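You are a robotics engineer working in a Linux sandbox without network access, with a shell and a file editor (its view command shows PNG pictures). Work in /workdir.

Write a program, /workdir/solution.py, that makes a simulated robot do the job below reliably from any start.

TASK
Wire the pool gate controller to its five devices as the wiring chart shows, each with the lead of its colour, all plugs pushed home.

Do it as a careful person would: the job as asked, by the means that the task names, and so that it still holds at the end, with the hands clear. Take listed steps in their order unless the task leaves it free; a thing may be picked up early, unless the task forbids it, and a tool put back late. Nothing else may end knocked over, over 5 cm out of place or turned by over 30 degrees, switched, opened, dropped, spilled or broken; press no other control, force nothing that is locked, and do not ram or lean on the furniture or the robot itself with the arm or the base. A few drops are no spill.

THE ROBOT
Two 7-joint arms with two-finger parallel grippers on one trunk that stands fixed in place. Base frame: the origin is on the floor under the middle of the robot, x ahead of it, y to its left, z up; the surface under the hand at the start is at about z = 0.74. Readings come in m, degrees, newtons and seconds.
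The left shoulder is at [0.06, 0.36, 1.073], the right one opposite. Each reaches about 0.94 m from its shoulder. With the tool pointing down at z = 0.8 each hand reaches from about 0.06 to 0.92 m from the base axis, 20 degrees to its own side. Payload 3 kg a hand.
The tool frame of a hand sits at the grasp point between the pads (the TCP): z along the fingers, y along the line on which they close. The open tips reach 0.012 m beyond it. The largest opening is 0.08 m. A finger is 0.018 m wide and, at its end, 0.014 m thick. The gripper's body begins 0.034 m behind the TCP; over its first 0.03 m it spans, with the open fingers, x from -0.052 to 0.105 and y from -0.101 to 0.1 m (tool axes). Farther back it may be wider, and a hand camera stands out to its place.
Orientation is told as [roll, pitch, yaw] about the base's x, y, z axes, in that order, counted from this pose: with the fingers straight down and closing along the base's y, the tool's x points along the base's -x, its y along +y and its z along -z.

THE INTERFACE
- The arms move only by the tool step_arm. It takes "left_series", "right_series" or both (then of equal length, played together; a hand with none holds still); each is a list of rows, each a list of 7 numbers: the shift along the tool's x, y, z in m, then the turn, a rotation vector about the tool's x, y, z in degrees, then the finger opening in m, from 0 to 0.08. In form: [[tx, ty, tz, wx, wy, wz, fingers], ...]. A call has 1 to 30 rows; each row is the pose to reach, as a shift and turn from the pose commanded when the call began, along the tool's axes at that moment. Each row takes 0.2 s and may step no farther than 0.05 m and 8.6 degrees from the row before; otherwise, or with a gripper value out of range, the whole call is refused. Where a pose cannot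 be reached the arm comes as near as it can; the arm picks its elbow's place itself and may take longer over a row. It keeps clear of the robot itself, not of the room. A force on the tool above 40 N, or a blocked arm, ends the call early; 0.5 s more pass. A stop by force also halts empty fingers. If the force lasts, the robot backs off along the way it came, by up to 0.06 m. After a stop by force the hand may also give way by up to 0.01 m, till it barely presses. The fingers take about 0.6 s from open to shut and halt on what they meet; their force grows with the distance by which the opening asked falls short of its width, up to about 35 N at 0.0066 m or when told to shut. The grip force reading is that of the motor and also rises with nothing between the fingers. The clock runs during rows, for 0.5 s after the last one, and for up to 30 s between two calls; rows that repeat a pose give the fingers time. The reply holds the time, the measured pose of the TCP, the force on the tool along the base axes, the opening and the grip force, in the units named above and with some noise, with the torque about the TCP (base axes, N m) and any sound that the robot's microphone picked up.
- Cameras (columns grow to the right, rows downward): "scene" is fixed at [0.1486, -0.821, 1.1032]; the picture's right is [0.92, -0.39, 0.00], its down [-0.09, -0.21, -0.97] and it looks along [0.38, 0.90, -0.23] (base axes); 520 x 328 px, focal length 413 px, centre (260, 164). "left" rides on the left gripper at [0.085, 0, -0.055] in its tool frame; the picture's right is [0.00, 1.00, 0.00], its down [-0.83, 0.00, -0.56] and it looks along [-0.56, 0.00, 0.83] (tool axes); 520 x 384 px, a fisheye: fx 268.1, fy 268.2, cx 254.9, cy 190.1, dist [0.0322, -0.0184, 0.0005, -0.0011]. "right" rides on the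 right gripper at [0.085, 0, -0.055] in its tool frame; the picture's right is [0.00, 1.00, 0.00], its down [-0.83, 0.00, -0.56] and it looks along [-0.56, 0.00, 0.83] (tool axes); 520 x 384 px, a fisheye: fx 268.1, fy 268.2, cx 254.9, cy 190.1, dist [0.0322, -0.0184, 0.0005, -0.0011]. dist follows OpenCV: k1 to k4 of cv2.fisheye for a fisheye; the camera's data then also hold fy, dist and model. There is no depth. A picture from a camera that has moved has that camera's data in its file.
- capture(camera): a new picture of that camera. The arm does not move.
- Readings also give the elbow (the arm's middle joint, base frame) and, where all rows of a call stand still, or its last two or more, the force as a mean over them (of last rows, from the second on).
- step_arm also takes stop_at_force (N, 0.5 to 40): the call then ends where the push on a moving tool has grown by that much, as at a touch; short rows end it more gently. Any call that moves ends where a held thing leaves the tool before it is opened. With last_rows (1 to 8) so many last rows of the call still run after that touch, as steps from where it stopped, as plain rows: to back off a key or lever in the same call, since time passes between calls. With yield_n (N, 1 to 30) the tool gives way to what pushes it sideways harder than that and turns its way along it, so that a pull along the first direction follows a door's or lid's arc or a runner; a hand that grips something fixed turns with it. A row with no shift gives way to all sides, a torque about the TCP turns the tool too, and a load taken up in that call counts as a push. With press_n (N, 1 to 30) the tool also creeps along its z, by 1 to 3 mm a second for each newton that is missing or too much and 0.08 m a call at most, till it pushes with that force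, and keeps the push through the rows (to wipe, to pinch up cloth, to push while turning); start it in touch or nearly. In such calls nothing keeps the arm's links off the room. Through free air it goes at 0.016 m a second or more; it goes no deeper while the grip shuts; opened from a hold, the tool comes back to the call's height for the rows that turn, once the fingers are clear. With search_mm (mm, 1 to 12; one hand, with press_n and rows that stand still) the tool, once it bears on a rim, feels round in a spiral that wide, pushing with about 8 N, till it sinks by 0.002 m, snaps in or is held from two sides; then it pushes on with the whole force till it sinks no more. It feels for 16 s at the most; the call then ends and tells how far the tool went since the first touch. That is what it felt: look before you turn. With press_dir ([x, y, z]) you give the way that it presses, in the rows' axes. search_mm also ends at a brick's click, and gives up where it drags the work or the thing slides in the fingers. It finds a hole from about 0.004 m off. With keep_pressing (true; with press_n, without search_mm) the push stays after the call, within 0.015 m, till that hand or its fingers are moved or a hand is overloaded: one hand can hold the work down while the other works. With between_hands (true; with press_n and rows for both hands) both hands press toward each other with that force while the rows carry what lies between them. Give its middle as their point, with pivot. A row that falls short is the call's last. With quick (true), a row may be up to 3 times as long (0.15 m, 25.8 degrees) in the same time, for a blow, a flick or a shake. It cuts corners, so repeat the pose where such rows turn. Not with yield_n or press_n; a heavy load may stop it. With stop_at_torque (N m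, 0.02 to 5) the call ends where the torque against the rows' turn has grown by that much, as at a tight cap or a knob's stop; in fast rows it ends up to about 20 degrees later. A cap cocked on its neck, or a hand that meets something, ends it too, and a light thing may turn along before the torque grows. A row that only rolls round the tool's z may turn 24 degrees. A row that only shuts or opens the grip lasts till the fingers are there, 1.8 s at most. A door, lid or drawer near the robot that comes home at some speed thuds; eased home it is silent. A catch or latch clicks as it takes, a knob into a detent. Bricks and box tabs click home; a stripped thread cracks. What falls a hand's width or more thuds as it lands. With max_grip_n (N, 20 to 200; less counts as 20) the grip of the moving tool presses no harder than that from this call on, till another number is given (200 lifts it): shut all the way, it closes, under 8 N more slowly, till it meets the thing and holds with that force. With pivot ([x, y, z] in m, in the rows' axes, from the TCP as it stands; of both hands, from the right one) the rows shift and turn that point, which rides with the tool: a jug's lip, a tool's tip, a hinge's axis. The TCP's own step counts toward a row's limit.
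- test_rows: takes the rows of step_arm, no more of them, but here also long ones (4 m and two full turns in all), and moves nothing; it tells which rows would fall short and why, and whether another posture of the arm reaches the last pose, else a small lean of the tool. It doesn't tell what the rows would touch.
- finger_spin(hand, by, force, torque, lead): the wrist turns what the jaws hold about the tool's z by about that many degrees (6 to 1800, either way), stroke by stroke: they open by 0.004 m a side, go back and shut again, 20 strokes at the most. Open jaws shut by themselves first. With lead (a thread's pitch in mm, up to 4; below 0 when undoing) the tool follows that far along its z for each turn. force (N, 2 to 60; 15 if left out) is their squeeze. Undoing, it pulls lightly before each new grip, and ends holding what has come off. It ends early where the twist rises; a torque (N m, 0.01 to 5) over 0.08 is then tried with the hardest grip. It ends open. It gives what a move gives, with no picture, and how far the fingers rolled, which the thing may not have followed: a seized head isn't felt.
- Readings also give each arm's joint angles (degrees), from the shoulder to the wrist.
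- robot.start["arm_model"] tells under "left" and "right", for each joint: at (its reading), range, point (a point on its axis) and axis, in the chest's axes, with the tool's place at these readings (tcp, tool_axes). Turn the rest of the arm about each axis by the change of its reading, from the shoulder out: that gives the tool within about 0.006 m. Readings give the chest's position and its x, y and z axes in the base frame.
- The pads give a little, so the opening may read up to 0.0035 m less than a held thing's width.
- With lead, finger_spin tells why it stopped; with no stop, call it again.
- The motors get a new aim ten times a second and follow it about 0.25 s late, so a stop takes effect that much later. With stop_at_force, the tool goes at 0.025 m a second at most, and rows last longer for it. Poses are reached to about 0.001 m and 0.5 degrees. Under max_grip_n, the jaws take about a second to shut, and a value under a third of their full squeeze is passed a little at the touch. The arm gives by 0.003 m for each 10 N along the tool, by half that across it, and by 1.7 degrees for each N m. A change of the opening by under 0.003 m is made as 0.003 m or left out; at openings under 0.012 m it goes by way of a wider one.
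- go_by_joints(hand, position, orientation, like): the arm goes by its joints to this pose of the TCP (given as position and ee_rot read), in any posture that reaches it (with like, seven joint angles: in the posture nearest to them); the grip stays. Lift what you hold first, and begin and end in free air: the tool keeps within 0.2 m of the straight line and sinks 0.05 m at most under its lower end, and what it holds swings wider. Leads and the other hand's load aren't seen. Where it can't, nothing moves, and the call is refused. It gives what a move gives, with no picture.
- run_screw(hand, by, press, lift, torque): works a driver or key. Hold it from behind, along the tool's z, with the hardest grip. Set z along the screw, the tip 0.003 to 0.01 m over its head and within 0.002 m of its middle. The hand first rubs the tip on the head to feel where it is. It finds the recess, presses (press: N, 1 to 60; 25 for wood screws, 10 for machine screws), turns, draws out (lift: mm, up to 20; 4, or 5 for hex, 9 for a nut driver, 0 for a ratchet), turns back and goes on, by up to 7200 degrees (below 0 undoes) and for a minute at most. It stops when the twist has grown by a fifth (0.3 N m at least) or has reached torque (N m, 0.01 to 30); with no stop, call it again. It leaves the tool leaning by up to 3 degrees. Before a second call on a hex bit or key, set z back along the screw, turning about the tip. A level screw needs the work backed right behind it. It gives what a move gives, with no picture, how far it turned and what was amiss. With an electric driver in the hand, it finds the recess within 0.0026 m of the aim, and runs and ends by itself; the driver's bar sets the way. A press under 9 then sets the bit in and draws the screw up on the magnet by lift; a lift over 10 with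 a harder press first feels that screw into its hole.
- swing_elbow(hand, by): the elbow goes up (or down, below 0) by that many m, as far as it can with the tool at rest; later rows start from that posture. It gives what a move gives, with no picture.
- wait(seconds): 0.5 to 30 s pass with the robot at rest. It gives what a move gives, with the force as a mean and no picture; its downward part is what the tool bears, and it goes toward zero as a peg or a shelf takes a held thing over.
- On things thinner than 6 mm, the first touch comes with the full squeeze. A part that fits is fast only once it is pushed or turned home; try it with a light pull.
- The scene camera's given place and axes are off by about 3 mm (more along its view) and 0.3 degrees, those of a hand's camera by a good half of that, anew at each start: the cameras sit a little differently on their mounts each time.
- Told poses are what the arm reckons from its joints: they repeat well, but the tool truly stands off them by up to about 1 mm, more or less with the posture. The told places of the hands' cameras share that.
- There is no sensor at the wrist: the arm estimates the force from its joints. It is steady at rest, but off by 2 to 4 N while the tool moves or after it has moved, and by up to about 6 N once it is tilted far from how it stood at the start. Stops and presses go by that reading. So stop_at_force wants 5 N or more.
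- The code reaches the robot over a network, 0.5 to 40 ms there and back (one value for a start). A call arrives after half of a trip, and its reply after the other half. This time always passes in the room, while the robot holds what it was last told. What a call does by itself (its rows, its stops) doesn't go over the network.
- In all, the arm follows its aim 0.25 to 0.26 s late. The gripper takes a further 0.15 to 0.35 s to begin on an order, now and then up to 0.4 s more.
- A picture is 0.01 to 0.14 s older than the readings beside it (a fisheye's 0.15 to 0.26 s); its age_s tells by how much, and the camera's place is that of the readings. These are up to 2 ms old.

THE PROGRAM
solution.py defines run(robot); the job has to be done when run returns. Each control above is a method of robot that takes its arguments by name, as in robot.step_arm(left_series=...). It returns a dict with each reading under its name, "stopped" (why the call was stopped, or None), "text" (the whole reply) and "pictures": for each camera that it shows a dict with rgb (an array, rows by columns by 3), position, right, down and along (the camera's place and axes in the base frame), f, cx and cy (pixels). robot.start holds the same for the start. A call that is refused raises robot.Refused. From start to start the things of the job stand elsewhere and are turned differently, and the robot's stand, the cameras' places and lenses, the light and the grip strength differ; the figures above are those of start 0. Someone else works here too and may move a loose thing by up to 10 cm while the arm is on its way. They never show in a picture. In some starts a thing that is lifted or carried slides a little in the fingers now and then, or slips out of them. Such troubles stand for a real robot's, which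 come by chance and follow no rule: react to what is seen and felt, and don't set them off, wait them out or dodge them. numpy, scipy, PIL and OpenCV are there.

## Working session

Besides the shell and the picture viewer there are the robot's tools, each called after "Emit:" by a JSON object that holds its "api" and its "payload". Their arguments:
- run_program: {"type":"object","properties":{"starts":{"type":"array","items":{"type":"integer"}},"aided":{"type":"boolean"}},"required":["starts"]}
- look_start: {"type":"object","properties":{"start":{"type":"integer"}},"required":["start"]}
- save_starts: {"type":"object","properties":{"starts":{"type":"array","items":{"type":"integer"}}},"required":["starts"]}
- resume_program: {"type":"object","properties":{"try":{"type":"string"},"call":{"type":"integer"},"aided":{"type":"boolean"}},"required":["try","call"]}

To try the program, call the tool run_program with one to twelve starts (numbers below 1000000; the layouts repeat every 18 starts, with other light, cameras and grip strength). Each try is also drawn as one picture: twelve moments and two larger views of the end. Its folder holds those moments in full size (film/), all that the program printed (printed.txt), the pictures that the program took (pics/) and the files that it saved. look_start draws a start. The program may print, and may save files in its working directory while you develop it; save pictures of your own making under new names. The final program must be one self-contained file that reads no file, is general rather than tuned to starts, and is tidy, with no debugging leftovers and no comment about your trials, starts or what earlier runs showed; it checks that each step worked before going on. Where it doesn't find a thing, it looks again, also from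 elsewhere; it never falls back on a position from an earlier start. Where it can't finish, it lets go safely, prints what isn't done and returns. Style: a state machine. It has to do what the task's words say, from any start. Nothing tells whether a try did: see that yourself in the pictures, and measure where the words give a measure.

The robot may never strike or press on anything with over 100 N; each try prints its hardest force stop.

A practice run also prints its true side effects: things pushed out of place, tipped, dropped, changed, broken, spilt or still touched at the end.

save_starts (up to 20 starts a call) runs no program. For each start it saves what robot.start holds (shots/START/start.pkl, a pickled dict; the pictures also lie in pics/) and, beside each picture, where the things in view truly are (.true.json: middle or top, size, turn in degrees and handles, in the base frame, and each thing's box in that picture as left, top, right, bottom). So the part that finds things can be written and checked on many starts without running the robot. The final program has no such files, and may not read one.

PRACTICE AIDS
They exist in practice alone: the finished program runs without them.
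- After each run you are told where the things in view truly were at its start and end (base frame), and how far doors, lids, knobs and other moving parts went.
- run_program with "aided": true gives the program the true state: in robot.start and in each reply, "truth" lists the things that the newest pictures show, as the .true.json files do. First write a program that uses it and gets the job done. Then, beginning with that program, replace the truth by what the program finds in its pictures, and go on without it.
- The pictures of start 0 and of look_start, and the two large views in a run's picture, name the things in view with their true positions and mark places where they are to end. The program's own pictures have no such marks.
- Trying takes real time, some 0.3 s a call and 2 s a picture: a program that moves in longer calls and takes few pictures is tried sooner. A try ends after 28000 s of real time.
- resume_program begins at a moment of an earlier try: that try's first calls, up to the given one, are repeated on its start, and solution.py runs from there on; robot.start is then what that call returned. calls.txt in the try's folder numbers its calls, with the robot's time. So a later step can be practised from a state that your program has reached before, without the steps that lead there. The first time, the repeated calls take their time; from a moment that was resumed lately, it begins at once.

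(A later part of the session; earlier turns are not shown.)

```bash
cd /workdir && wc -l src/*.py solution.py && cat src/f_job.py
```

```text
   228 src/a_base.py
   161 src/b_panel.py
   150 src/c_arm.py
   286 src/d_sight.py
   287 src/e_plan.py
   551 src/f_job.py
  1747 solution.py
  3410 total


# ----------------------------------------------------------------- the job

AHEAD = np.array([1.0, 0.0, 0.0])
PARK = 0.35
FREE_HEIGHT = 0.19
GAPS = {"left": 0.152, "right": -0.152}
RAKE_LEAN = 42.0
MEETING_HEIGHT = 0.18
MOST_ACTIONS = 60

# Device ends go before their controller ends, and inner leads before those that will lie over them.
ORDER = ("exit button", "gate strike", "STRIKE", "network box", "NETWORK",
         "EXIT", "card reader", "READER", "power supply", "POWER")

# Upward tilts of the plug, and forces in newtons, with which it is pressed home.
EASINGS = ((1.0, 20), (1.0, 22), (4.0, 22), (-2.0, 22), (1.0, 26))


def require(done, what):
    if not done:
        raise Trouble(what)


def tip_length(colour):
    return TIPS[CHART[colour][2]][2]


def apart(*colours):
    """Whether two leads belong to stretches of the panel that do not overlap."""
    one, other = sorted(sorted(SOCKETS[name][0] for name in CHART[colour][:2]) for colour in colours)
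    return one[1] < other[0]


def seated_plug(name, out=0.0):
    """The plug as it stands in a socket, or `out` short of home."""
    return Plug(SOCKETS[name][1], socket_place(name) - (BODY_HALF[0] + out) * AHEAD, np.eye(3))


def working_place(plug, rise=0.009):
    return plug.points([-GRIP_BACK, 0.0, rise])


def plug_in_jaws(colour):
    """A plug in the tool's axes, as a working hold has it."""
    return Plug(colour, -working_place(Plug(colour, np.zeros(3), np.eye(3))) @ WORK_FACING, WORK_FACING.T)


class Job:
    """The state machine.  Each state does one step, checks it and returns the next state."""

    def __init__(self, robot):
        self.robot = robot
        self.arms = {hand: Arm(robot, hand) for hand in HANDS}
        self.arm = self.arms["left"]
        # For each socket with a plug in it: the gap seen once the plug had snapped home, or None until then.
        self.seated = {}
        self.tries, self.failed, self.phantoms = collections.Counter(), [], []
        self.servers, self.pictures, self.scene = {}, [], None
        self.hold, self.purpose, self.socket, self.held = None, None, None, None
        self.actions = self.close_looks = self.pushes = self.turns = 0

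    def run(self):
        state = self.locate
        while state:
            try:
                state = self.step(state)
            except (Trouble, self.robot.Refused) as trouble:
                print(f"{state.__name__}: {trouble}")
                state = self.finish if state == self.recover or not self.servers else self.recover

    def step(self, state):
        return state()

    def other(self):
        return self.arms["right" if self.arm.hand == "left" else "left"]

    def undone(self):
        return [name for name in SOCKETS if self.seated.get(name) is None]

    # -- looking

    def locate(self):
        """Find the panel, then measure it and the cameras' mounts from close by."""
        for x, y, lean in ((0.42, 0.26, 8), (0.38, 0.18, 14), (0.42, 0.34, 2)):
            for arm in self.arms.values():
                arm.glide((np.array([x, y * arm.side, 1.07]), camera_behind(lean, 0)))
            panel, score = find_panel([arm.look() for arm in self.arms.values()])
            if score > 0.4:
                break
        require(score > 0.4, "the pictures do not show the panel")
        for arm in self.arms.values():
            arm.settle(arm.mount, panel)
            arm.swing(*outlook(PARK * arm.side))
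        views = []
        for further in (0.0, 0.03):
            for arm in self.arms.values():
                for eye, facing in (([-0.19, 0.05, 0.22], camera_behind(0, 0)),
                                    ([-0.14, 0.17, 0.25], camera_ahead(34, 70 * arm.side)),
                                    ([-0.19, 0.30, 0.22], camera_behind(0, 0))):
                    arm.swing(*camera_at((np.array(eye) + [0.0, further, 0.0]) * [1, arm.side, 1], facing))
                    views.append(arm.look())
                arm.swing(*outlook(PARK * arm.side))
            panel, mounts, sightings = calibrate(views, panel, 0.0003)
            if sightings >= 14:
                break
        require(sightings >= 8, "the pictures do not show the sockets")
        for arm in self.arms.values():
            arm.settle(mounts[arm.hand], panel)
        for name in SOCKETS:
            self.servers[name] = [arm for arm in self.arms.values() if all(
                arm.reaches(working_place(seated_plug(name, out)), WORK_FACING) for out in (-0.01, 0.06))]
        return self.survey

    def survey(self):
        """Look over the table; where a plug is not seen, look again from lower down."""
        if self.actions > MOST_ACTIONS:
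            return self.finish
        if any("pop" in arm.heard for arm in self.arms.values()) or not self.undone():
            return self.inspect
        self.pictures = self.look_from(self.other(), [PARK]) + self.look_from(self.arm, [0.0, PARK])
        self.scene = Scene(self.pictures, self.seated, self.phantoms)
        if self.scene.doubtful:
            for arm in self.arms.values():
                self.pictures += self.look_from(arm, [0.12, 0.26, 0.48], 0.22)
            self.scene = Scene(self.pictures, self.seated, self.phantoms)
        self.close_looks = 0
        return self.choose

    def look_from(self, arm, places, height=0.27):
        pictures = []
        self.rise(arm)
        for y in places:
            arm.swing(*outlook(y * arm.side, height))
            pictures.append(Picture(arm.look()))
        if places[-1] != PARK:
            arm.swing(*outlook(PARK * arm.side))
        return pictures

    def gap_at(self, name):
        """Look down on a socket: how far its plug is from home, or None if it has none."""
        self.arm = able_arm(self.servers[name], working_place(seated_plug(name)), WORK_FACING) or self.servers[name][0]
        readings = []
        for aside in (0.0, 0.025, -0.025):
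            self.approach(working_place(seated_plug(name, 0.055)) + [0.0, aside, 0.04], WORK_FACING, 0.05)
            picture = Picture(self.arm.look())
            plug, support = fit_plug([picture], seated_plug(name, 0.002), np.array([5, 1, 0.1, 0.1, 0.3, 2]),
                                     (0.008, 0.003, 0.001))
            if colour_share(picture, plug) > 0.4:
                readings.append((support, -plug.points(BODY_HALF * AHEAD)[0]))
                if support > 0.5:
                    break
        return max(readings)[1] if readings else None

    def inspect(self):
        """See that every plug which was pushed home still is."""
        for name in sorted(self.seated, key=lambda name: -SOCKETS[name][0]):
            gap = self.gap_at(name)
            if gap is None:
                del self.seated[name]
            elif self.seated[name] is not None and gap > self.seated[name] + 0.0008:
                self.seated[name] = None
        for arm in self.arms.values():
            arm.heard.clear()
        return self.survey if self.undone() else self.finish

    # -- choosing

    def choose(self):
        """First bring out the plugs that lie too near the panel, then plug in the easiest."""
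        self.actions += 1
        scene, options = self.scene, []
        stuck = [plug for plug in scene.plugs if plug.seen and not is_free(
            plug, scene.relief, self.servers[plug.socket] if self.tries["move", plug.socket] < 3 else None)]
        for plug in scene.plugs:
            wait = 0.0 if plug in stuck else self.order_cost(plug) + 6.0 * bool(stuck) + 6.0 * (not plug.seen)
            hold = plug.seen and self.best_hold(scene, plug, "plug in", self.servers[plug.socket])
            if hold:
                options.append((wait + hold.cost + 3.0 * self.bars(plug), "plug in", hold))
            if not hold or hold.cost > 1.0 or not is_free(plug, Relief(SOCKETS), self.servers[plug.socket]):
                hold = self.best_hold(scene, plug, "move", self.arms.values())
                if hold:
                    options.append((wait + hold.cost + 1.2 * (not stuck) + 2 * (plug.place[0] + 0.25), "move", hold))
        options = [(cost + 0.6 * self.tries[purpose, hold.plug.socket], purpose, hold) for cost, purpose, hold in options]
        for hand, y in GAPS.items():
            if any(plug.place[1] * y > 0 for plug in stuck) and all(
                    abs(SOCKETS[name][0] - y) > 0.115 for name in self.seated):
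                in_mouth = any(np.linalg.norm(plug.place - [-0.01, y, 0.0]) < 0.04 for plug in scene.plugs)
                options.append((2.4 + 0.8 * self.tries["rake", hand] + 1.5 * in_mouth, "rake", hand))
        options += [(2.0 * self.tries["reseat", name], "reseat", name) for name in self.undone() if name in self.seated]
        if not options:
            return self.finish
        _, self.purpose, choice = min(options, key=lambda option: option[0])
        if self.purpose == "rake":
            self.arm = self.arms[choice]
            return self.rake
        self.socket = choice if self.purpose == "reseat" else choice.plug.socket
        self.tries[self.purpose, self.socket] += 1
        self.pushes = self.turns = 0
        if self.purpose == "reseat":
            return self.reseat
        self.hold, self.arm = choice, choice.arm
        return self.take

    def order_cost(self, plug):
        """Cost of taking a plug before its turn."""
        before = [SOCKETS[name][1] for name in ORDER[:ORDER.index(plug.socket)] if name not in self.seated]
        return (0.1 * len(before) + 2.5 * (plug.colour in before)
                + 2.5 * any(apart(plug.colour, colour) for colour in before))

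    def bars(self, plug):
        """Whether a plug, once in its socket, would keep the hand from another."""
        after = Relief([*self.seated, plug.socket])
        return any(is_free(other, self.scene.relief) and not is_free(other, after) for other in self.scene.plugs
                   if other is not plug and other.seen)

    def best_hold(self, scene, plug, purpose, arms, near=None):
        def failed_before(hold):
            return sum((np.linalg.norm(hold.place - other.place) < 0.015) * (hold.plug.colour == other.plug.colour)
                       * (0.5 + 0.7 * (abs(wrap(hold.yaw - other.yaw)) < 12 and hold.gap == other.gap))
                       for other in self.failed)

        holds = working_holds(plug) if purpose == "plug in" else moving_holds(plug)
        if near:
            holds = [hold for hold in holds
                     if np.linalg.norm(hold.place - near.place) < 0.04 and abs(wrap(hold.yaw - near.yaw)) < 45]
        return scene.best_hold(holds, arms, failed_before)

    # -- moving about

    def rise(self, arm):
        """Bring a hand up over the housings and away from the board."""
        if arm.place[2] < FREE_HEIGHT - 0.06:
            top = np.r_[min(arm.place[0], -0.09), arm.place[1], FREE_HEIGHT]
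            arm.glide((np.r_[arm.place[:2], max(arm.place[2], 0.09)], arm.facing), (top, arm.facing),
                      stride=0.025, opening=0.06)

    def make_room(self, *poses):
        """Park the other hand clear of the poses that this one is to take."""
        other = self.other()
        furthest = max(other.side * (place - back * facing[:, 2])[1] for place, facing in poses for back in (0.0, 0.25))
        place, facing = outlook(other.side * max(PARK, furthest + 0.28))
        if other.side * (place - other.place)[1] > 0.01 or other.place[2] < place[2] - 0.02:
            self.rise(other)
            other.swing(place, facing)

    def approach(self, place, facing, opening, joints=None):
        """Come to a pose, from above unless the hand already faces that way at that height."""
        arm = self.arm
        self.make_room((place, facing))
        if np.linalg.norm(turn_between(arm.facing, facing)) > 5 or abs(arm.place[2] - place[2]) > 0.01:
            self.rise(arm)
            joints = arm.posture(place, facing) if joints is None else joints
            for x, z in ((min(place[0], -0.09), FREE_HEIGHT), (-0.12, FREE_HEIGHT), (min(place[0], -0.12), 0.14)):
                over = np.array([x, place[1], z]), facing
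                if arm.follow([over], joints) is not None:
                    break
            require(arm.swing(*over, arm.follow([over], joints)), "no way over the place")
        require(arm.glide((place, facing), opening=opening), "no way down to the place")

    def tow(self, *poses):
        """Move with a lead in the jaws.  After each snag it may be pulled a little harder."""
        done = self.arm.tow(poses, min(7 + 4 * self.tries["snag", self.socket], 19))
        self.tries["snag", self.socket] += not done
        return done

    # -- freeing plugs

    def rake(self):
        """Reach behind the leads in a gap between the housings and draw them out."""
        arm, facing = self.arm, camera_ahead(RAKE_LEAN, 0)
        depth = min(0.085 + 0.035 * self.tries["rake", arm.hand], 0.19)
        self.tries["rake", arm.hand] += 1
        inside = np.array([-0.001, GAPS[arm.hand], tcp_height(RAKE_LEAN, 0.001)])
        mouth = inside + 0.003 * UP
        self.approach(mouth - 0.1 * facing[:, 2], facing, 0.0)
        require(arm.glide((mouth - 0.025 * facing[:, 2], facing), hold=2), "no way into the gap")
        arm.glide((mouth, facing), (inside, facing), stride=0.005, stop_at_force=8)
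        arm.glide((np.r_[-0.02, inside[1], arm.place[2]], facing), (inside - depth * AHEAD, facing), stride=0.015)
        arm.shift([0.004, 0.0, 0.03])
        return self.survey

    def take(self):
        """Look at the plug from close above and settle on a hold."""
        arm, planned, plug = self.arm, self.hold, self.hold.plug
        self.failed.append(planned)
        self.make_room((planned.place, planned.facing), (socket_place(self.socket), WORK_FACING))
        self.approach(planned.place + HOVER * UP, planned.facing, 0.06,
                      arm.posture(planned.place, planned.facing, planned.onward()))
        self.failed.pop()
        close = Picture(arm.look())
        self.pictures.append(close)
        self.close_looks += 1
        self.scene = Scene(self.pictures, self.seated, self.phantoms)
        if planned.reach < SHORT_REACH:
            plug, support = fit_plug([close], plug, np.array([4, 4, 0.3, 0.5, 0.5, 8]), (0.008, 0.003, 0.001))
            if support + colour_share(close, plug) < 0.8:
                self.phantoms.append(planned.plug)
                raise Trouble("the plug is not where it seemed to be")
        self.scene.adopt(plug, self.socket)
        self.hold = self.best_hold(self.scene, plug, self.purpose, [arm], planned)
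        if not self.hold:
            self.failed.append(planned)
        elif self.hold.cost < planned.cost + 1.2 or self.close_looks > 1:
            return self.grasp
        return self.survey if self.close_looks > 1 else self.choose

    def grasp(self):
        """Close the jaws on the plug or on its cable."""
        arm, hold = self.arm, self.hold
        self.failed.append(hold)
        require(arm.glide((hold.place + HOVER * UP, hold.facing), (hold.place + 0.02 * UP, hold.facing),
                          opening=hold.opening, hold=2), "no way down to the plug")
        arm.glide(*[(hold.place + over * UP, hold.facing) for over in (0.003, 0.001, 0.0)],
                  stride=0.005, stop_at_force=9)
        require(arm.place[2] < hold.place[2] + 0.004, "a finger came down on something")
        width = arm.grip(0.0)
        require(width > (0.008 if hold.on_body else 0.001), "the jaws closed on nothing")
        require(width < (0.017 if hold.on_body else 0.0055), "the jaws closed on more than the lead")
        self.failed.pop()
        if self.purpose == "plug in" and abs(width - 0.0142) < 0.0015:
            return self.carry
        require(self.tow((arm.place + LAY_RISE * UP, arm.facing)), "the lead did not come up")
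        return self.lay if hold.reach < SHORT_REACH else self.draw

    def draw(self):
        """Pull a cable, held far from its plug, so that the plug comes away from the panel."""
        arm, (end, _) = self.arm, self.scene.draw_end(self.hold)
        self.make_room((end, arm.facing))
        self.tow((np.r_[min(arm.place[0], -0.1), arm.place[1:]], arm.facing), (end, arm.facing))
        return self.put_down

    def lay(self):
        """Bring the held plug to a free spot on the table."""
        route = self.scene.lay_route(self.hold, self.servers[self.socket])
        require(route, "no free spot for the plug")
        self.make_room(*route)
        require(self.tow(*route[:-1]), "the lead did not come along")
        return self.put_down

    def put_down(self):
        arm = self.arm
        arm.glide((np.r_[arm.place[:2], self.hold.place[2] + 0.002], arm.facing), stride=0.005, stop_at_force=8)
        arm.grip(0.026 if self.hold.on_body else 0.016)
        arm.shift(0.05 * UP, stride=0.02)
        return self.survey

    # -- plugging in

    def carry(self):
        """Lift the plug and turn it to the panel."""
        arm, hold = self.arm, self.hold
        lying = Plug(hold.plug.colour, np.r_[(hold.place + GRIP_BACK * heading(hold.yaw))[:2], BODY_HALF[2]],
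                     turn("z", hold.yaw))
        self.note_held(lying)
        out_from_under = hold.place - 0.045 * heading(hold.yaw) + 0.002 * UP, hold.facing
        if hold.plug.covered[STATIONS > 0].max() > 0.3 and self.scene.relief.admits(*out_from_under, 0.015):
            self.tow(out_from_under)
        x, y, _ = arm.place
        require(self.tow((np.array([x, y, CARRY_HEIGHT]), hold.facing),
                         (np.array([min(x, CARRY_X), y, CARRY_HEIGHT]), hold.facing),
                         carrying(np.clip(SOCKETS[self.socket][0], y - 0.08, y + 0.08))), "the plug did not come along")
        return self.stretch

    def stretch(self):
        """Draw the lead's loose end up to its port, lest it wind round a lead that lies beyond."""
        arm, colour = self.arm, self.held.colour
        port, y = CHART[colour][0], SOCKETS[self.socket][0]
        side = np.sign(y - PORTS[port])
        beyond = any((PORTS[port] - plug.place[1]) * side > 0.03 for plug in self.scene.plugs if plug.socket == port)
        if beyond and any(apart(colour, SOCKETS[name][1]) for name in self.seated):
            ends = [np.array([CARRY_X, PORTS[port] + side * far, high])
                    for far, high in ((0.45, 0.2), (0.42, 0.24), (0.39, 0.24), (0.35, 0.24))]
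            end = next((end for end in ends if arm.reaches(end, WORK_FACING)), arm.place)
            arm.tow([carrying(y), (end, WORK_FACING)], 7)
        require(self.tow(carrying(y)), "the plug did not come along")
        return self.aim

    def tool_pose(self, out):
        """Pose of the hand that has the held plug's body `out` from the face, in line with its socket."""
        facing = self.held.axes.T
        return seated_plug(self.socket, out).place - facing @ self.held.place, facing

    def in_hand(self):
        """The held plug, where the hand now has it."""
        return Plug(self.held.colour, self.arm.place + self.arm.facing @ self.held.place,
                    self.arm.facing @ self.held.axes)

    def note_held(self, plug):
        arm = self.arm
        self.held = Plug(plug.colour, (plug.place - arm.place) @ arm.facing, arm.facing.T @ plug.axes)

    def aim(self):
        """See how the plug sits in the jaws."""
        arm, colour = self.arm, self.held.colour
        require(self.tow(self.tool_pose(tip_length(colour) + 0.02)), "no way to the socket")
        picture = Picture(arm.look())
        require(arm.read("grip_width") > 0.008, "the plug has slipped out")
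        guess = self.in_hand()
        plug = fit_facets(picture, guess, np.array([4, 1, 2.5, 0.01, 0.5, 1]))
        if plug is None or cover_along(picture, plug)[STATIONS > 0.004].mean() > 0.1:
            return self.withdraw
        # Height is the least sure measure in a view from above: it counts only where the plug has clearly slid.
        if np.linalg.norm(plug.place - guess.place) < 0.005 and not self.pushes:
            plug.place[2] = guess.place[2]
        self.note_held(plug)
        if CHART[colour][2] == "flat" and not tip_is_level(picture, plug):
            return self.turn_over
        return self.push

    def tip_is_in(self, depth):
        """Whether the hand stands as if the held tip were that deep in its socket."""
        beyond, *aside = self.arm.place - self.tool_pose(tip_length(self.held.colour) - depth)[0]
        return beyond > 0 and np.hypot(*aside) < 0.0065

    def push(self):
        """Bring the tip into the socket under a light push; feel for the hole if it meets the rim."""
        arm, length = self.arm, tip_length(self.held.colour)
        self.pushes += 1
        arm.heard.discard("snap")
        arm.glide(self.tool_pose(length + 0.012), self.tool_pose(length + 0.002), stride=0.005, stop_at_force=10)
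        arm.press(AHEAD, 8)
        if not self.tip_is_in(0.0015):
            arm.press(AHEAD, 12, search_mm=6)
        return self.ease if self.tip_is_in(0.001) or "snap" in arm.heard else self.back_off

    def ease(self):
        """Press the plug until it snaps home, rocking it a little and giving way to side forces."""
        arm = self.arm
        tip, give = self.held.points([BODY_HALF[0] + 0.005, 0.0, 0.0]), -0.0007 * UP
        for tilt, force in EASINGS:
            facing = turn("y", -tilt) @ self.held.axes.T
            arm.press(AHEAD, force, (arm.place + (arm.facing - facing) @ tip + give, facing))
            if "snap" in arm.heard:
                arm.press(AHEAD, 24)
                return self.release
            give = np.clip((arm.force() - 2 * UP) * [0.0, 0.00012, 0.00012], -0.0015, 0.0015)
        return self.release if self.pushes and self.tip_is_in(0.003) else self.back_off

    def back_off(self):
        """Draw the tip away from the face, to aim again or to take the plug afresh."""
        arm = self.arm
        arm.shift(-0.025 * AHEAD, stride=0.005)
        arm.heard.discard("snap")
        if arm.read("grip_width") < 0.008:
            return self.release
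        return self.aim if self.pushes < 2 else self.withdraw

    def release(self):
        """Let go, and see that the plug stays home."""
        arm, name = self.arm, self.socket
        arm.grip(0.026)
        arm.glide((arm.place + [-0.012, 0.0, 0.03], arm.facing),
                  (working_place(seated_plug(name, 0.055)) + 0.04 * UP, WORK_FACING), stride=0.02)
        gap = self.gap_at(name)
        if gap is not None:
            home = gap < 0.0018 if "snap" in arm.heard else gap < 0.001 and self.purpose == "reseat"
            self.seated[name] = gap if home else None
        return self.survey

    def reseat(self):
        """Take a plug that stands in its socket, to press it again."""
        name = self.socket
        gap = self.gap_at(name)
        require(gap is not None, "the plug has left its socket")
        arm, plug = self.arm, seated_plug(name, gap)
        arm.glide((working_place(plug) + [-0.012, 0.0, 0.03], WORK_FACING), opening=0.026, hold=2)
        arm.glide((working_place(plug), WORK_FACING), stride=0.005, stop_at_force=9)
        require(arm.place[2] < working_place(plug)[2] + 0.005, "a finger came down on something")
        require(arm.grip(0.0) > 0.008, "the jaws closed on nothing")
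        del self.seated[name]
        self.note_held(plug)
        plug.socket, plug.cable = name, []
        self.hold = working_holds(plug)[0]
        self.hold.arm = arm
        arm.heard.discard("snap")
        return self.ease

    def withdraw(self):
        """Back away from the socket, to lay the plug down and take it afresh."""
        arm = self.arm
        self.tow((np.r_[-0.08, arm.place[1:]], arm.facing), (np.array([CARRY_X, arm.place[1], 0.06]), WORK_FACING))
        return self.lay

    def meeting(self):
        """Poses in which this hand can offer the held tip and the other take it, with the other's joint angles."""
        arm, helper = self.arm, self.other()
        tip = self.held.points([BODY_HALF[0] + tip_length(self.held.colour) + 0.001, 0.0, 0.0])
        for y, yaw in itertools.product(sorted(np.arange(-0.24, 0.25, 0.06), key=lambda y: abs(y - arm.place[1] / 3)),
                                        (-60 * arm.side, -45 * arm.side)):
            offer = np.array([-0.19, y, MEETING_HEIGHT]), camera_ahead(WORK_LEAN, yaw)
            take = offer[0] + offer[1] @ tip, camera_ahead(89, yaw + 180)
            if (self.scene.slack_to(self.held, offer[0] - 0.04 * heading(yaw), 0.04) > 0
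                    and arm.reaches(*offer, [carrying(y)])):
                ready = take[0] + 0.1 * heading(yaw), take[1]
                joints = helper.posture(*ready, [take, (take[0], take[1] @ turn("z", 90 * helper.side))])
                if joints is not None:
                    return offer, ready, take, joints
        return None

    def turn_over(self):
        """A flat tip stands on edge: the other hand takes it and gives it a quarter turn between the open jaws."""
        arm, helper, meeting = self.arm, self.other(), self.meeting()
        self.turns += 1
        if meeting is None or self.turns > 2:
            return self.withdraw
        offer, ready, take, joints = meeting
        self.make_room(offer)
        way = [carrying(arm.place[1]), carrying(offer[0][1])]
        require(self.tow(*way, offer), "the plug did not come along")
        require(helper.swing(*ready, joints) and helper.glide(opening=0.034, hold=2)
                and helper.glide(take, stride=0.015), "no way to the plug's tip")
        if 0.005 < helper.grip(0.0) < 0.011:
            arm.grip(0.036)
            helper.glide((take[0], take[1] @ turn("z", 90 * helper.side)))
            arm.grip(0.0)
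            self.held = plug_in_jaws(self.held.colour)
        helper.grip(0.034)
        helper.glide((ready[0], helper.facing), stride=0.02)
        helper.swing(*outlook(PARK * helper.side))
        self.make_room(*way)
        require(arm.read("grip_width") > 0.008 and self.tow(*way[::-1]), "the plug did not come along")
        return self.aim

    # -- ending

    def recover(self):
        """Set down whatever is held, let go and start again from a survey."""
        arm, helper = self.arm, self.other()
        self.actions += 1
        if helper.opening == 0:
            helper.grip(0.034)
        if arm.opening == 0 and arm.read("grip_width") > 0.001 and arm.place[2] > 0.03:
            arm.tow([(np.r_[min(arm.place[0], -0.125), arm.place[1:]], arm.facing)], 10)
            arm.glide((np.r_[arm.place[:2], 0.024], arm.facing), stride=0.005, stop_at_force=8)
        arm.grip(max(arm.opening, min(0.08, arm.read("grip_width") + 0.012)))
        arm.shift(0.04 * UP, stride=0.02)
        return self.inspect if self.purpose == "reseat" else self.survey

    def finish(self):
        """Take the hands clear and say how far the job got."""
        for arm in self.arms.values() if self.servers else ():
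            self.rise(arm)
            arm.swing(*outlook(PARK * arm.side))
        undone = [f"{SOCKETS[name][1]} lead at {name}" for name in self.undone()]
        print("Not plugged in: " + ", ".join(undone) if undone else "All ten plugs are home.")


def run(robot):
    Job(robot).run()
```

```bash
cd /workdir && cat src/c_arm.py && cat mk.sh && cat dev2.py && cat st.py
```

```text
class Trouble(Exception):
    """A move did not go as planned."""


class Arm:
    """Moves one hand and keeps track of the pose last commanded."""

    def __init__(self, robot, hand):
        self.robot, self.hand, self.side = robot, hand, SIDE[hand]
        self.reply, self.frame, self.heard = robot.start, Frame(), set()
        self.opening = min(0.08, self.read("grip_width"))
        self.place, self.facing = self.measured()
        self.settle(np.zeros(6), self.frame)

    def settle(self, mount, frame):
        """Work in `frame` from now on, with this correction for the camera's mount."""
        self.place = frame.from_base(self.frame.to_base(self.place))
        self.facing = frame.axes.T @ self.frame.axes @ self.facing
        self.mount, self.frame, self.chain = mount, frame, Chain(self.robot.start, self.hand, frame)
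        self._reachable = {}

    def read(self, name):
        return self.reply[f"{self.hand}_{name}"]

    def measured(self):
        return (self.frame.from_base(self.read("position")),
                self.frame.axes.T @ turn("xyz", self.read("ee_rot")) @ TOOL_DOWN)

    def force(self):
        return self.read("force") @ self.frame.axes

    def posture(self, place, facing, onward=()):
        """Working joint angles for a pose, from which the arm can go on through more poses; else None."""
        for wrist in (0.0, 90.0, -90.0):
            joints = self.chain.solve(place, facing, ELBOW_OUT + np.eye(7)[6] * wrist, WORK_LOW, WORK_HIGH, ELBOW_OUT)
            if self.follow(onward, joints) is not None:
                return joints
        return None

    def follow(self, poses, joints):
        """Joint angles after gliding from `joints` through some poses, or None if a joint runs out."""
        for place, facing in poses:
            joints = None if joints is None else self.chain.solve(place, facing, joints, WORK_LOW, WORK_HIGH)
        return joints

    def reaches(self, place, facing, onward=()):
        key = len(onward), *np.round(np.r_[place / 0.02, facing[:, 1:].ravel() / 0.12]).astype(int)
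        if key not in self._reachable:
            self._reachable[key] = self.posture(place, facing, onward) is not None
        return self._reachable[key]

    def swing(self, place, facing, joints=None, splits=3):
        """Go to a pose in free air by the joints, keeping near the straight line."""
        joints = self.posture(place, facing) if joints is None else joints
        if joints is None:
            return self.glide((place, facing))
        now, line = np.array(self.read("joint angles")), place - self.place
        way = np.array([self.chain.forward(q)[0] for q in np.linspace(now, joints, 9)]) - self.place
        share = np.clip(way @ line / max(line @ line, 1e-9), 0, 1)
        if splits and np.linalg.norm(way - share[:, None] * line, axis=1).max() > 0.03:
            middle, (low, high) = self.place + line / 2, self.chain.limits.T
            between = self.chain.forward((now + joints) / 2)[1]
            halfway = self.chain.solve(middle, between, (now + joints) / 2, low + 4, high - 4)
            if halfway is not None:
                return (self.swing(middle, between, halfway, splits - 1)
                        and self.swing(place, facing, joints, splits - 1))
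        angles = Rotation.from_matrix(self.frame.axes @ facing @ TOOL_DOWN).as_euler("xyz", degrees=True)
        try:
            self.reply = self._call("go_by_joints", hand=self.hand, position=self.frame.to_base(place).tolist(),
                                    orientation=angles.tolist(), like=joints.tolist())
        except self.robot.Refused:
            return self.glide((place, facing))
        return self._arrived(place, facing)

    def glide(self, *poses, stride=0.04, twist=7.0, opening=None, hold=0, **options):
        """Go straight through (place, orientation) poses; tell whether the last was reached."""
        self.opening = self.opening if opening is None else opening
        path = [(self.place, self.facing)]
        for place, facing in poses:
            begin, first = path[-1]
            shift, spin = place - begin, turn_between(first, facing)
            count = int(np.ceil(max(np.linalg.norm(shift) / stride, np.linalg.norm(spin) / twist, 1)))
            path += [(begin + shift * k / count, turn_by(spin * k / count) @ first) for k in range(1, count + 1)]
        path = path[1:] + path[-1:] * hold
        for part in (path[k:k + 30] for k in range(0, len(path), 30)):
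            rows = [np.r_[(place - self.place) @ self.facing, turn_between(self.facing, facing) @ self.facing,
                          self.opening].tolist() for place, facing in part]
            self.reply = self._call("step_arm", **{f"{self.hand}_series": rows}, **options)
            if not self._arrived(*part[-1], pressed="press_n" in options):
                return False
        return True

    def tow(self, poses, force):
        """Go slowly through poses with a lead in the jaws; give way where it twice holds the hand back."""
        for pose in poses:
            begin, stop = self.place, None
            while not self.glide(pose, stride=0.025, stop_at_force=force):
                if not self.reply["stopped"] and self.swing(*pose):
                    break
                if "force" not in (self.reply["stopped"] or ""):
                    return False
                if stop and (np.linalg.norm(self.place - stop[0])
                             + np.linalg.norm(turn_between(self.facing, stop[1])) / 1000) < 0.015:
                    way = begin - self.place
                    self.shift(way * min(1.0, 0.05 / max(np.linalg.norm(way), 1e-9)), stride=0.02)
                    return False
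                stop = self.place, self.facing
        return True

    def shift(self, by, **options):
        return self.glide((self.place + by, self.facing), **options)

    def grip(self, opening):
        self.glide(opening=opening, hold=2)
        return self.read("grip_width")

    def press(self, direction, force, *poses, **options):
        self.glide(*poses, hold=5, press_n=force, press_dir=(direction @ self.facing).tolist(), **options)

    def look(self):
        self.reply = self._call("wait", seconds=0.5)
        self.place, self.facing = self.measured()
        picture = self._call("capture", camera=self.hand)["pictures"][self.hand]
        return View(picture, self.hand, self.read("grip_width"), self.mount, self.frame)

    def _call(self, control, **arguments):
        reply = getattr(self.robot, control)(**arguments)
        for line in reply.get("text", "").splitlines():
            if line.startswith("heard"):
                self.heard |= {sound for sound in ("snap", "pop") if sound in line}
        return reply

    def _arrived(self, place, facing, pressed=False):
        at, now = self.measured()
        there = (not self.reply["stopped"] and np.linalg.norm(at - place) < 0.004
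                 and np.linalg.norm(turn_between(now, facing)) < 3)
        self.place, self.facing = (place, facing) if there and not pressed else (at, now)
        return there


def camera_at(eye, facing):
    """Tool pose that puts the camera at `eye`."""
    return eye - facing @ LENS_AT, facing


def outlook(y, height=0.27):
    """Tool pose from which the camera sees the table from its edge to the panel."""
    return camera_at(np.array([-0.2, y, height]), camera_behind(-10, 0))
cat src/[a-f]_*.py dev.py "$@" > solution.py
import traceback
def say(*a):
    print(*a, file=SPY.log, flush=True); print(SPY.n,*a, file=STORY, flush=True)
def hs(h): return f"{h.arm.hand[0] if h.arm else '-'} {h.plug.colour}->{h.plug.socket} at{(h.plug.place[:2]*1000).round().astype(int).tolist()} y{h.plug.yaw:.0f} {'' if h.plug.seen else 'UNSEEN '}reach{h.reach*1000:.0f} hy{h.yaw} l{h.lean:.0f} g{h.gap*1000:.0f} o{h.opening*1000:.0f} c{h.cost:.1f}"
_fit=fit_facets; LAST={}
def fit_facets(picture,guess,*a):
    r=_fit(picture,guess,*a); LAST['fit']=None if r is None else ((r.place-guess.place)*1000).round(1); return r
class DevJob(Job):
    k=0
    def step(s,state):
        name=state.__name__; n0=SPY.n
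        try: nxt=state()
        except (Trouble,s.robot.Refused) as e:
            say('!',name,e); raise
        except Exception:
            say(traceback.format_exc()); raise
        if name=='choose':
            what='finish' if nxt==s.finish else 'rake '+s.arm.hand if s.purpose=='rake' else 'RESEAT '+s.socket if s.purpose=='reseat' else s.purpose+' '+hs(s.hold)
            say(f'#{s.k}',what,'doubt' if s.scene.doubtful else '',*s.scene.doubtful)
            ex=[] if s.purpose in('rake','reseat') or nxt==s.finish else [[s.hold.place-heading(s.hold.yaw+90)*(s.hold.opening/2+.014),s.hold.place+heading(s.hold.yaw+90)*(s.hold.opening/2+.014)]]
            cv2.imwrite(f'plan{s.k:02d}.png',draw_plan(s.scene.plan,s.scene.plugs,1.0,ex)); s.k+=1
        if name=='take' and nxt!=s.grasp: say('  replan',s.hold and round(s.hold.cost,1))
        if name=='grasp': say('  took',hs(s.hold)[-38:],'w',s.arm.read('grip_width'))
        if name=='lay': say('  laid',(s.arm.place[:2]*1000).round(),round(np.degrees(np.arctan2(s.arm.facing[1,2],s.arm.facing[0,2]))))
        if name=='aim': say('  aim',LAST['fit'],nxt.__name__)
        if name=='push': say('  push',((s.arm.place-s.tool_pose(0)[0])*1000).round(1),'search'*(SPY.n-n0>2),'S'*('snap' in s.arm.heard))
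        if name=='ease' and SPY.n>n0: say('  ease',SPY.n-n0,'S'*('snap' in s.arm.heard),nxt.__name__)
        if name=='stretch' and SPY.n>n0+2: say('  stretched')
        if name=='draw': say('  drew',(s.arm.place[:2]*1000).round())
        if name in('release','inspect','reseat'): say('  '+name,nxt.__name__,10-len(s.undone()))
        pop=any('pop' in a.heard for a in s.arms.values())
        if pop and not s.pop: say('  POP in',name)
        s.pop=pop
        return nxt
    pop=False
    def tow(s,*p):
        r=Job.tow(s,*p)
        if not r: say('  SNAG',(s.arm.reply['stopped'] or '')[-30:])
        return r
    def gap_at(s,name):
        g=Job.gap_at(s,name); say('    gap',name,None if g is None else round(g*1000,1)); return g
def run(robot):
    global SPY,STORY
    SPY=Spy(robot); STORY=open('story.txt','w'); j=DevJob(SPY); SPY.arms=j.arms
    j.run(); print('actions',j.actions,'calls',SPY.n,'clock',SPY.last['clock'])
import sys,re
L=open(f'runs/{sys.argv[1]}/story.txt').read().split('\n'); out=[]
for l in L:
    if not l.strip(): continue
    n,_,r=l.partition(' '); r=r.strip()
    if r.startswith('#'):
        r=re.sub(r' (l35|g1|g2|o28|o23|reach8)(?= )','',r).replace('plug in','IN'); out.append(n+r)
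    elif not out: out.append(l)
    elif r.startswith('took'): w=float(r.split()[-1])*1000; out[-1]+='' if 13.5<w<15 or 1.5<w<3.5 else f' w{w:.0f}'
    elif r.startswith('gap'): out[-1]+=' g'+r.split()[-1]
    elif r.startswith('release') : out[-1]+=' ='+r.split()[-1]
    elif r.startswith('reseat') : out[-1]+=' R'
    elif r.startswith('aim'): out[-1]+=f" |{n}"+(re.sub(r"\s+"," ",r).replace("[ ","[").replace(" push","").replace("aim","") if ("None" in r or "push" not in r or max(abs(float(x)) for x in re.findall(r"-?[\d.]+",r))>3.5) else "")
    elif r.startswith('push'): out[-1]+=' |'+re.sub(r'\s+',' ',r).replace('[ ','[').replace('push ','P')
    else: out[-1]+=f' |{n} '+re.sub(r'\s+',' ',r)
a,b=(int(x) for x in sys.argv[2:4]) if len(sys.argv)>3 else (0,99)
out=[re.sub(r' \|P\[[^]]*\] ?S? ?\|\d+ ease 2 S',' S',x) for x in out]; out=[re.sub(r' y(-?\d+) hy\1 ',r' y\1 ',x).replace(' release','').replace('power supply','psu').replace('card reader','card').replace('network box','net').replace('gate strike','gate').replace('exit button','exit').replace('grasp a finger came down on something','finger').replace('the plug ','') for x in out]; out=[re.sub(r' (red|blue|green|orange|yellow)->',r' \1>',x) for x in out]
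print('\n'.join(x[:420] for x in out[a:b]))
```

```bash
cd /workdir && sh mk.sh dev2.py && python -c "import solution" && ls runs | tail -5
```

```text
026_start33
026_start34
026_start35
026_start36
026_start44
```

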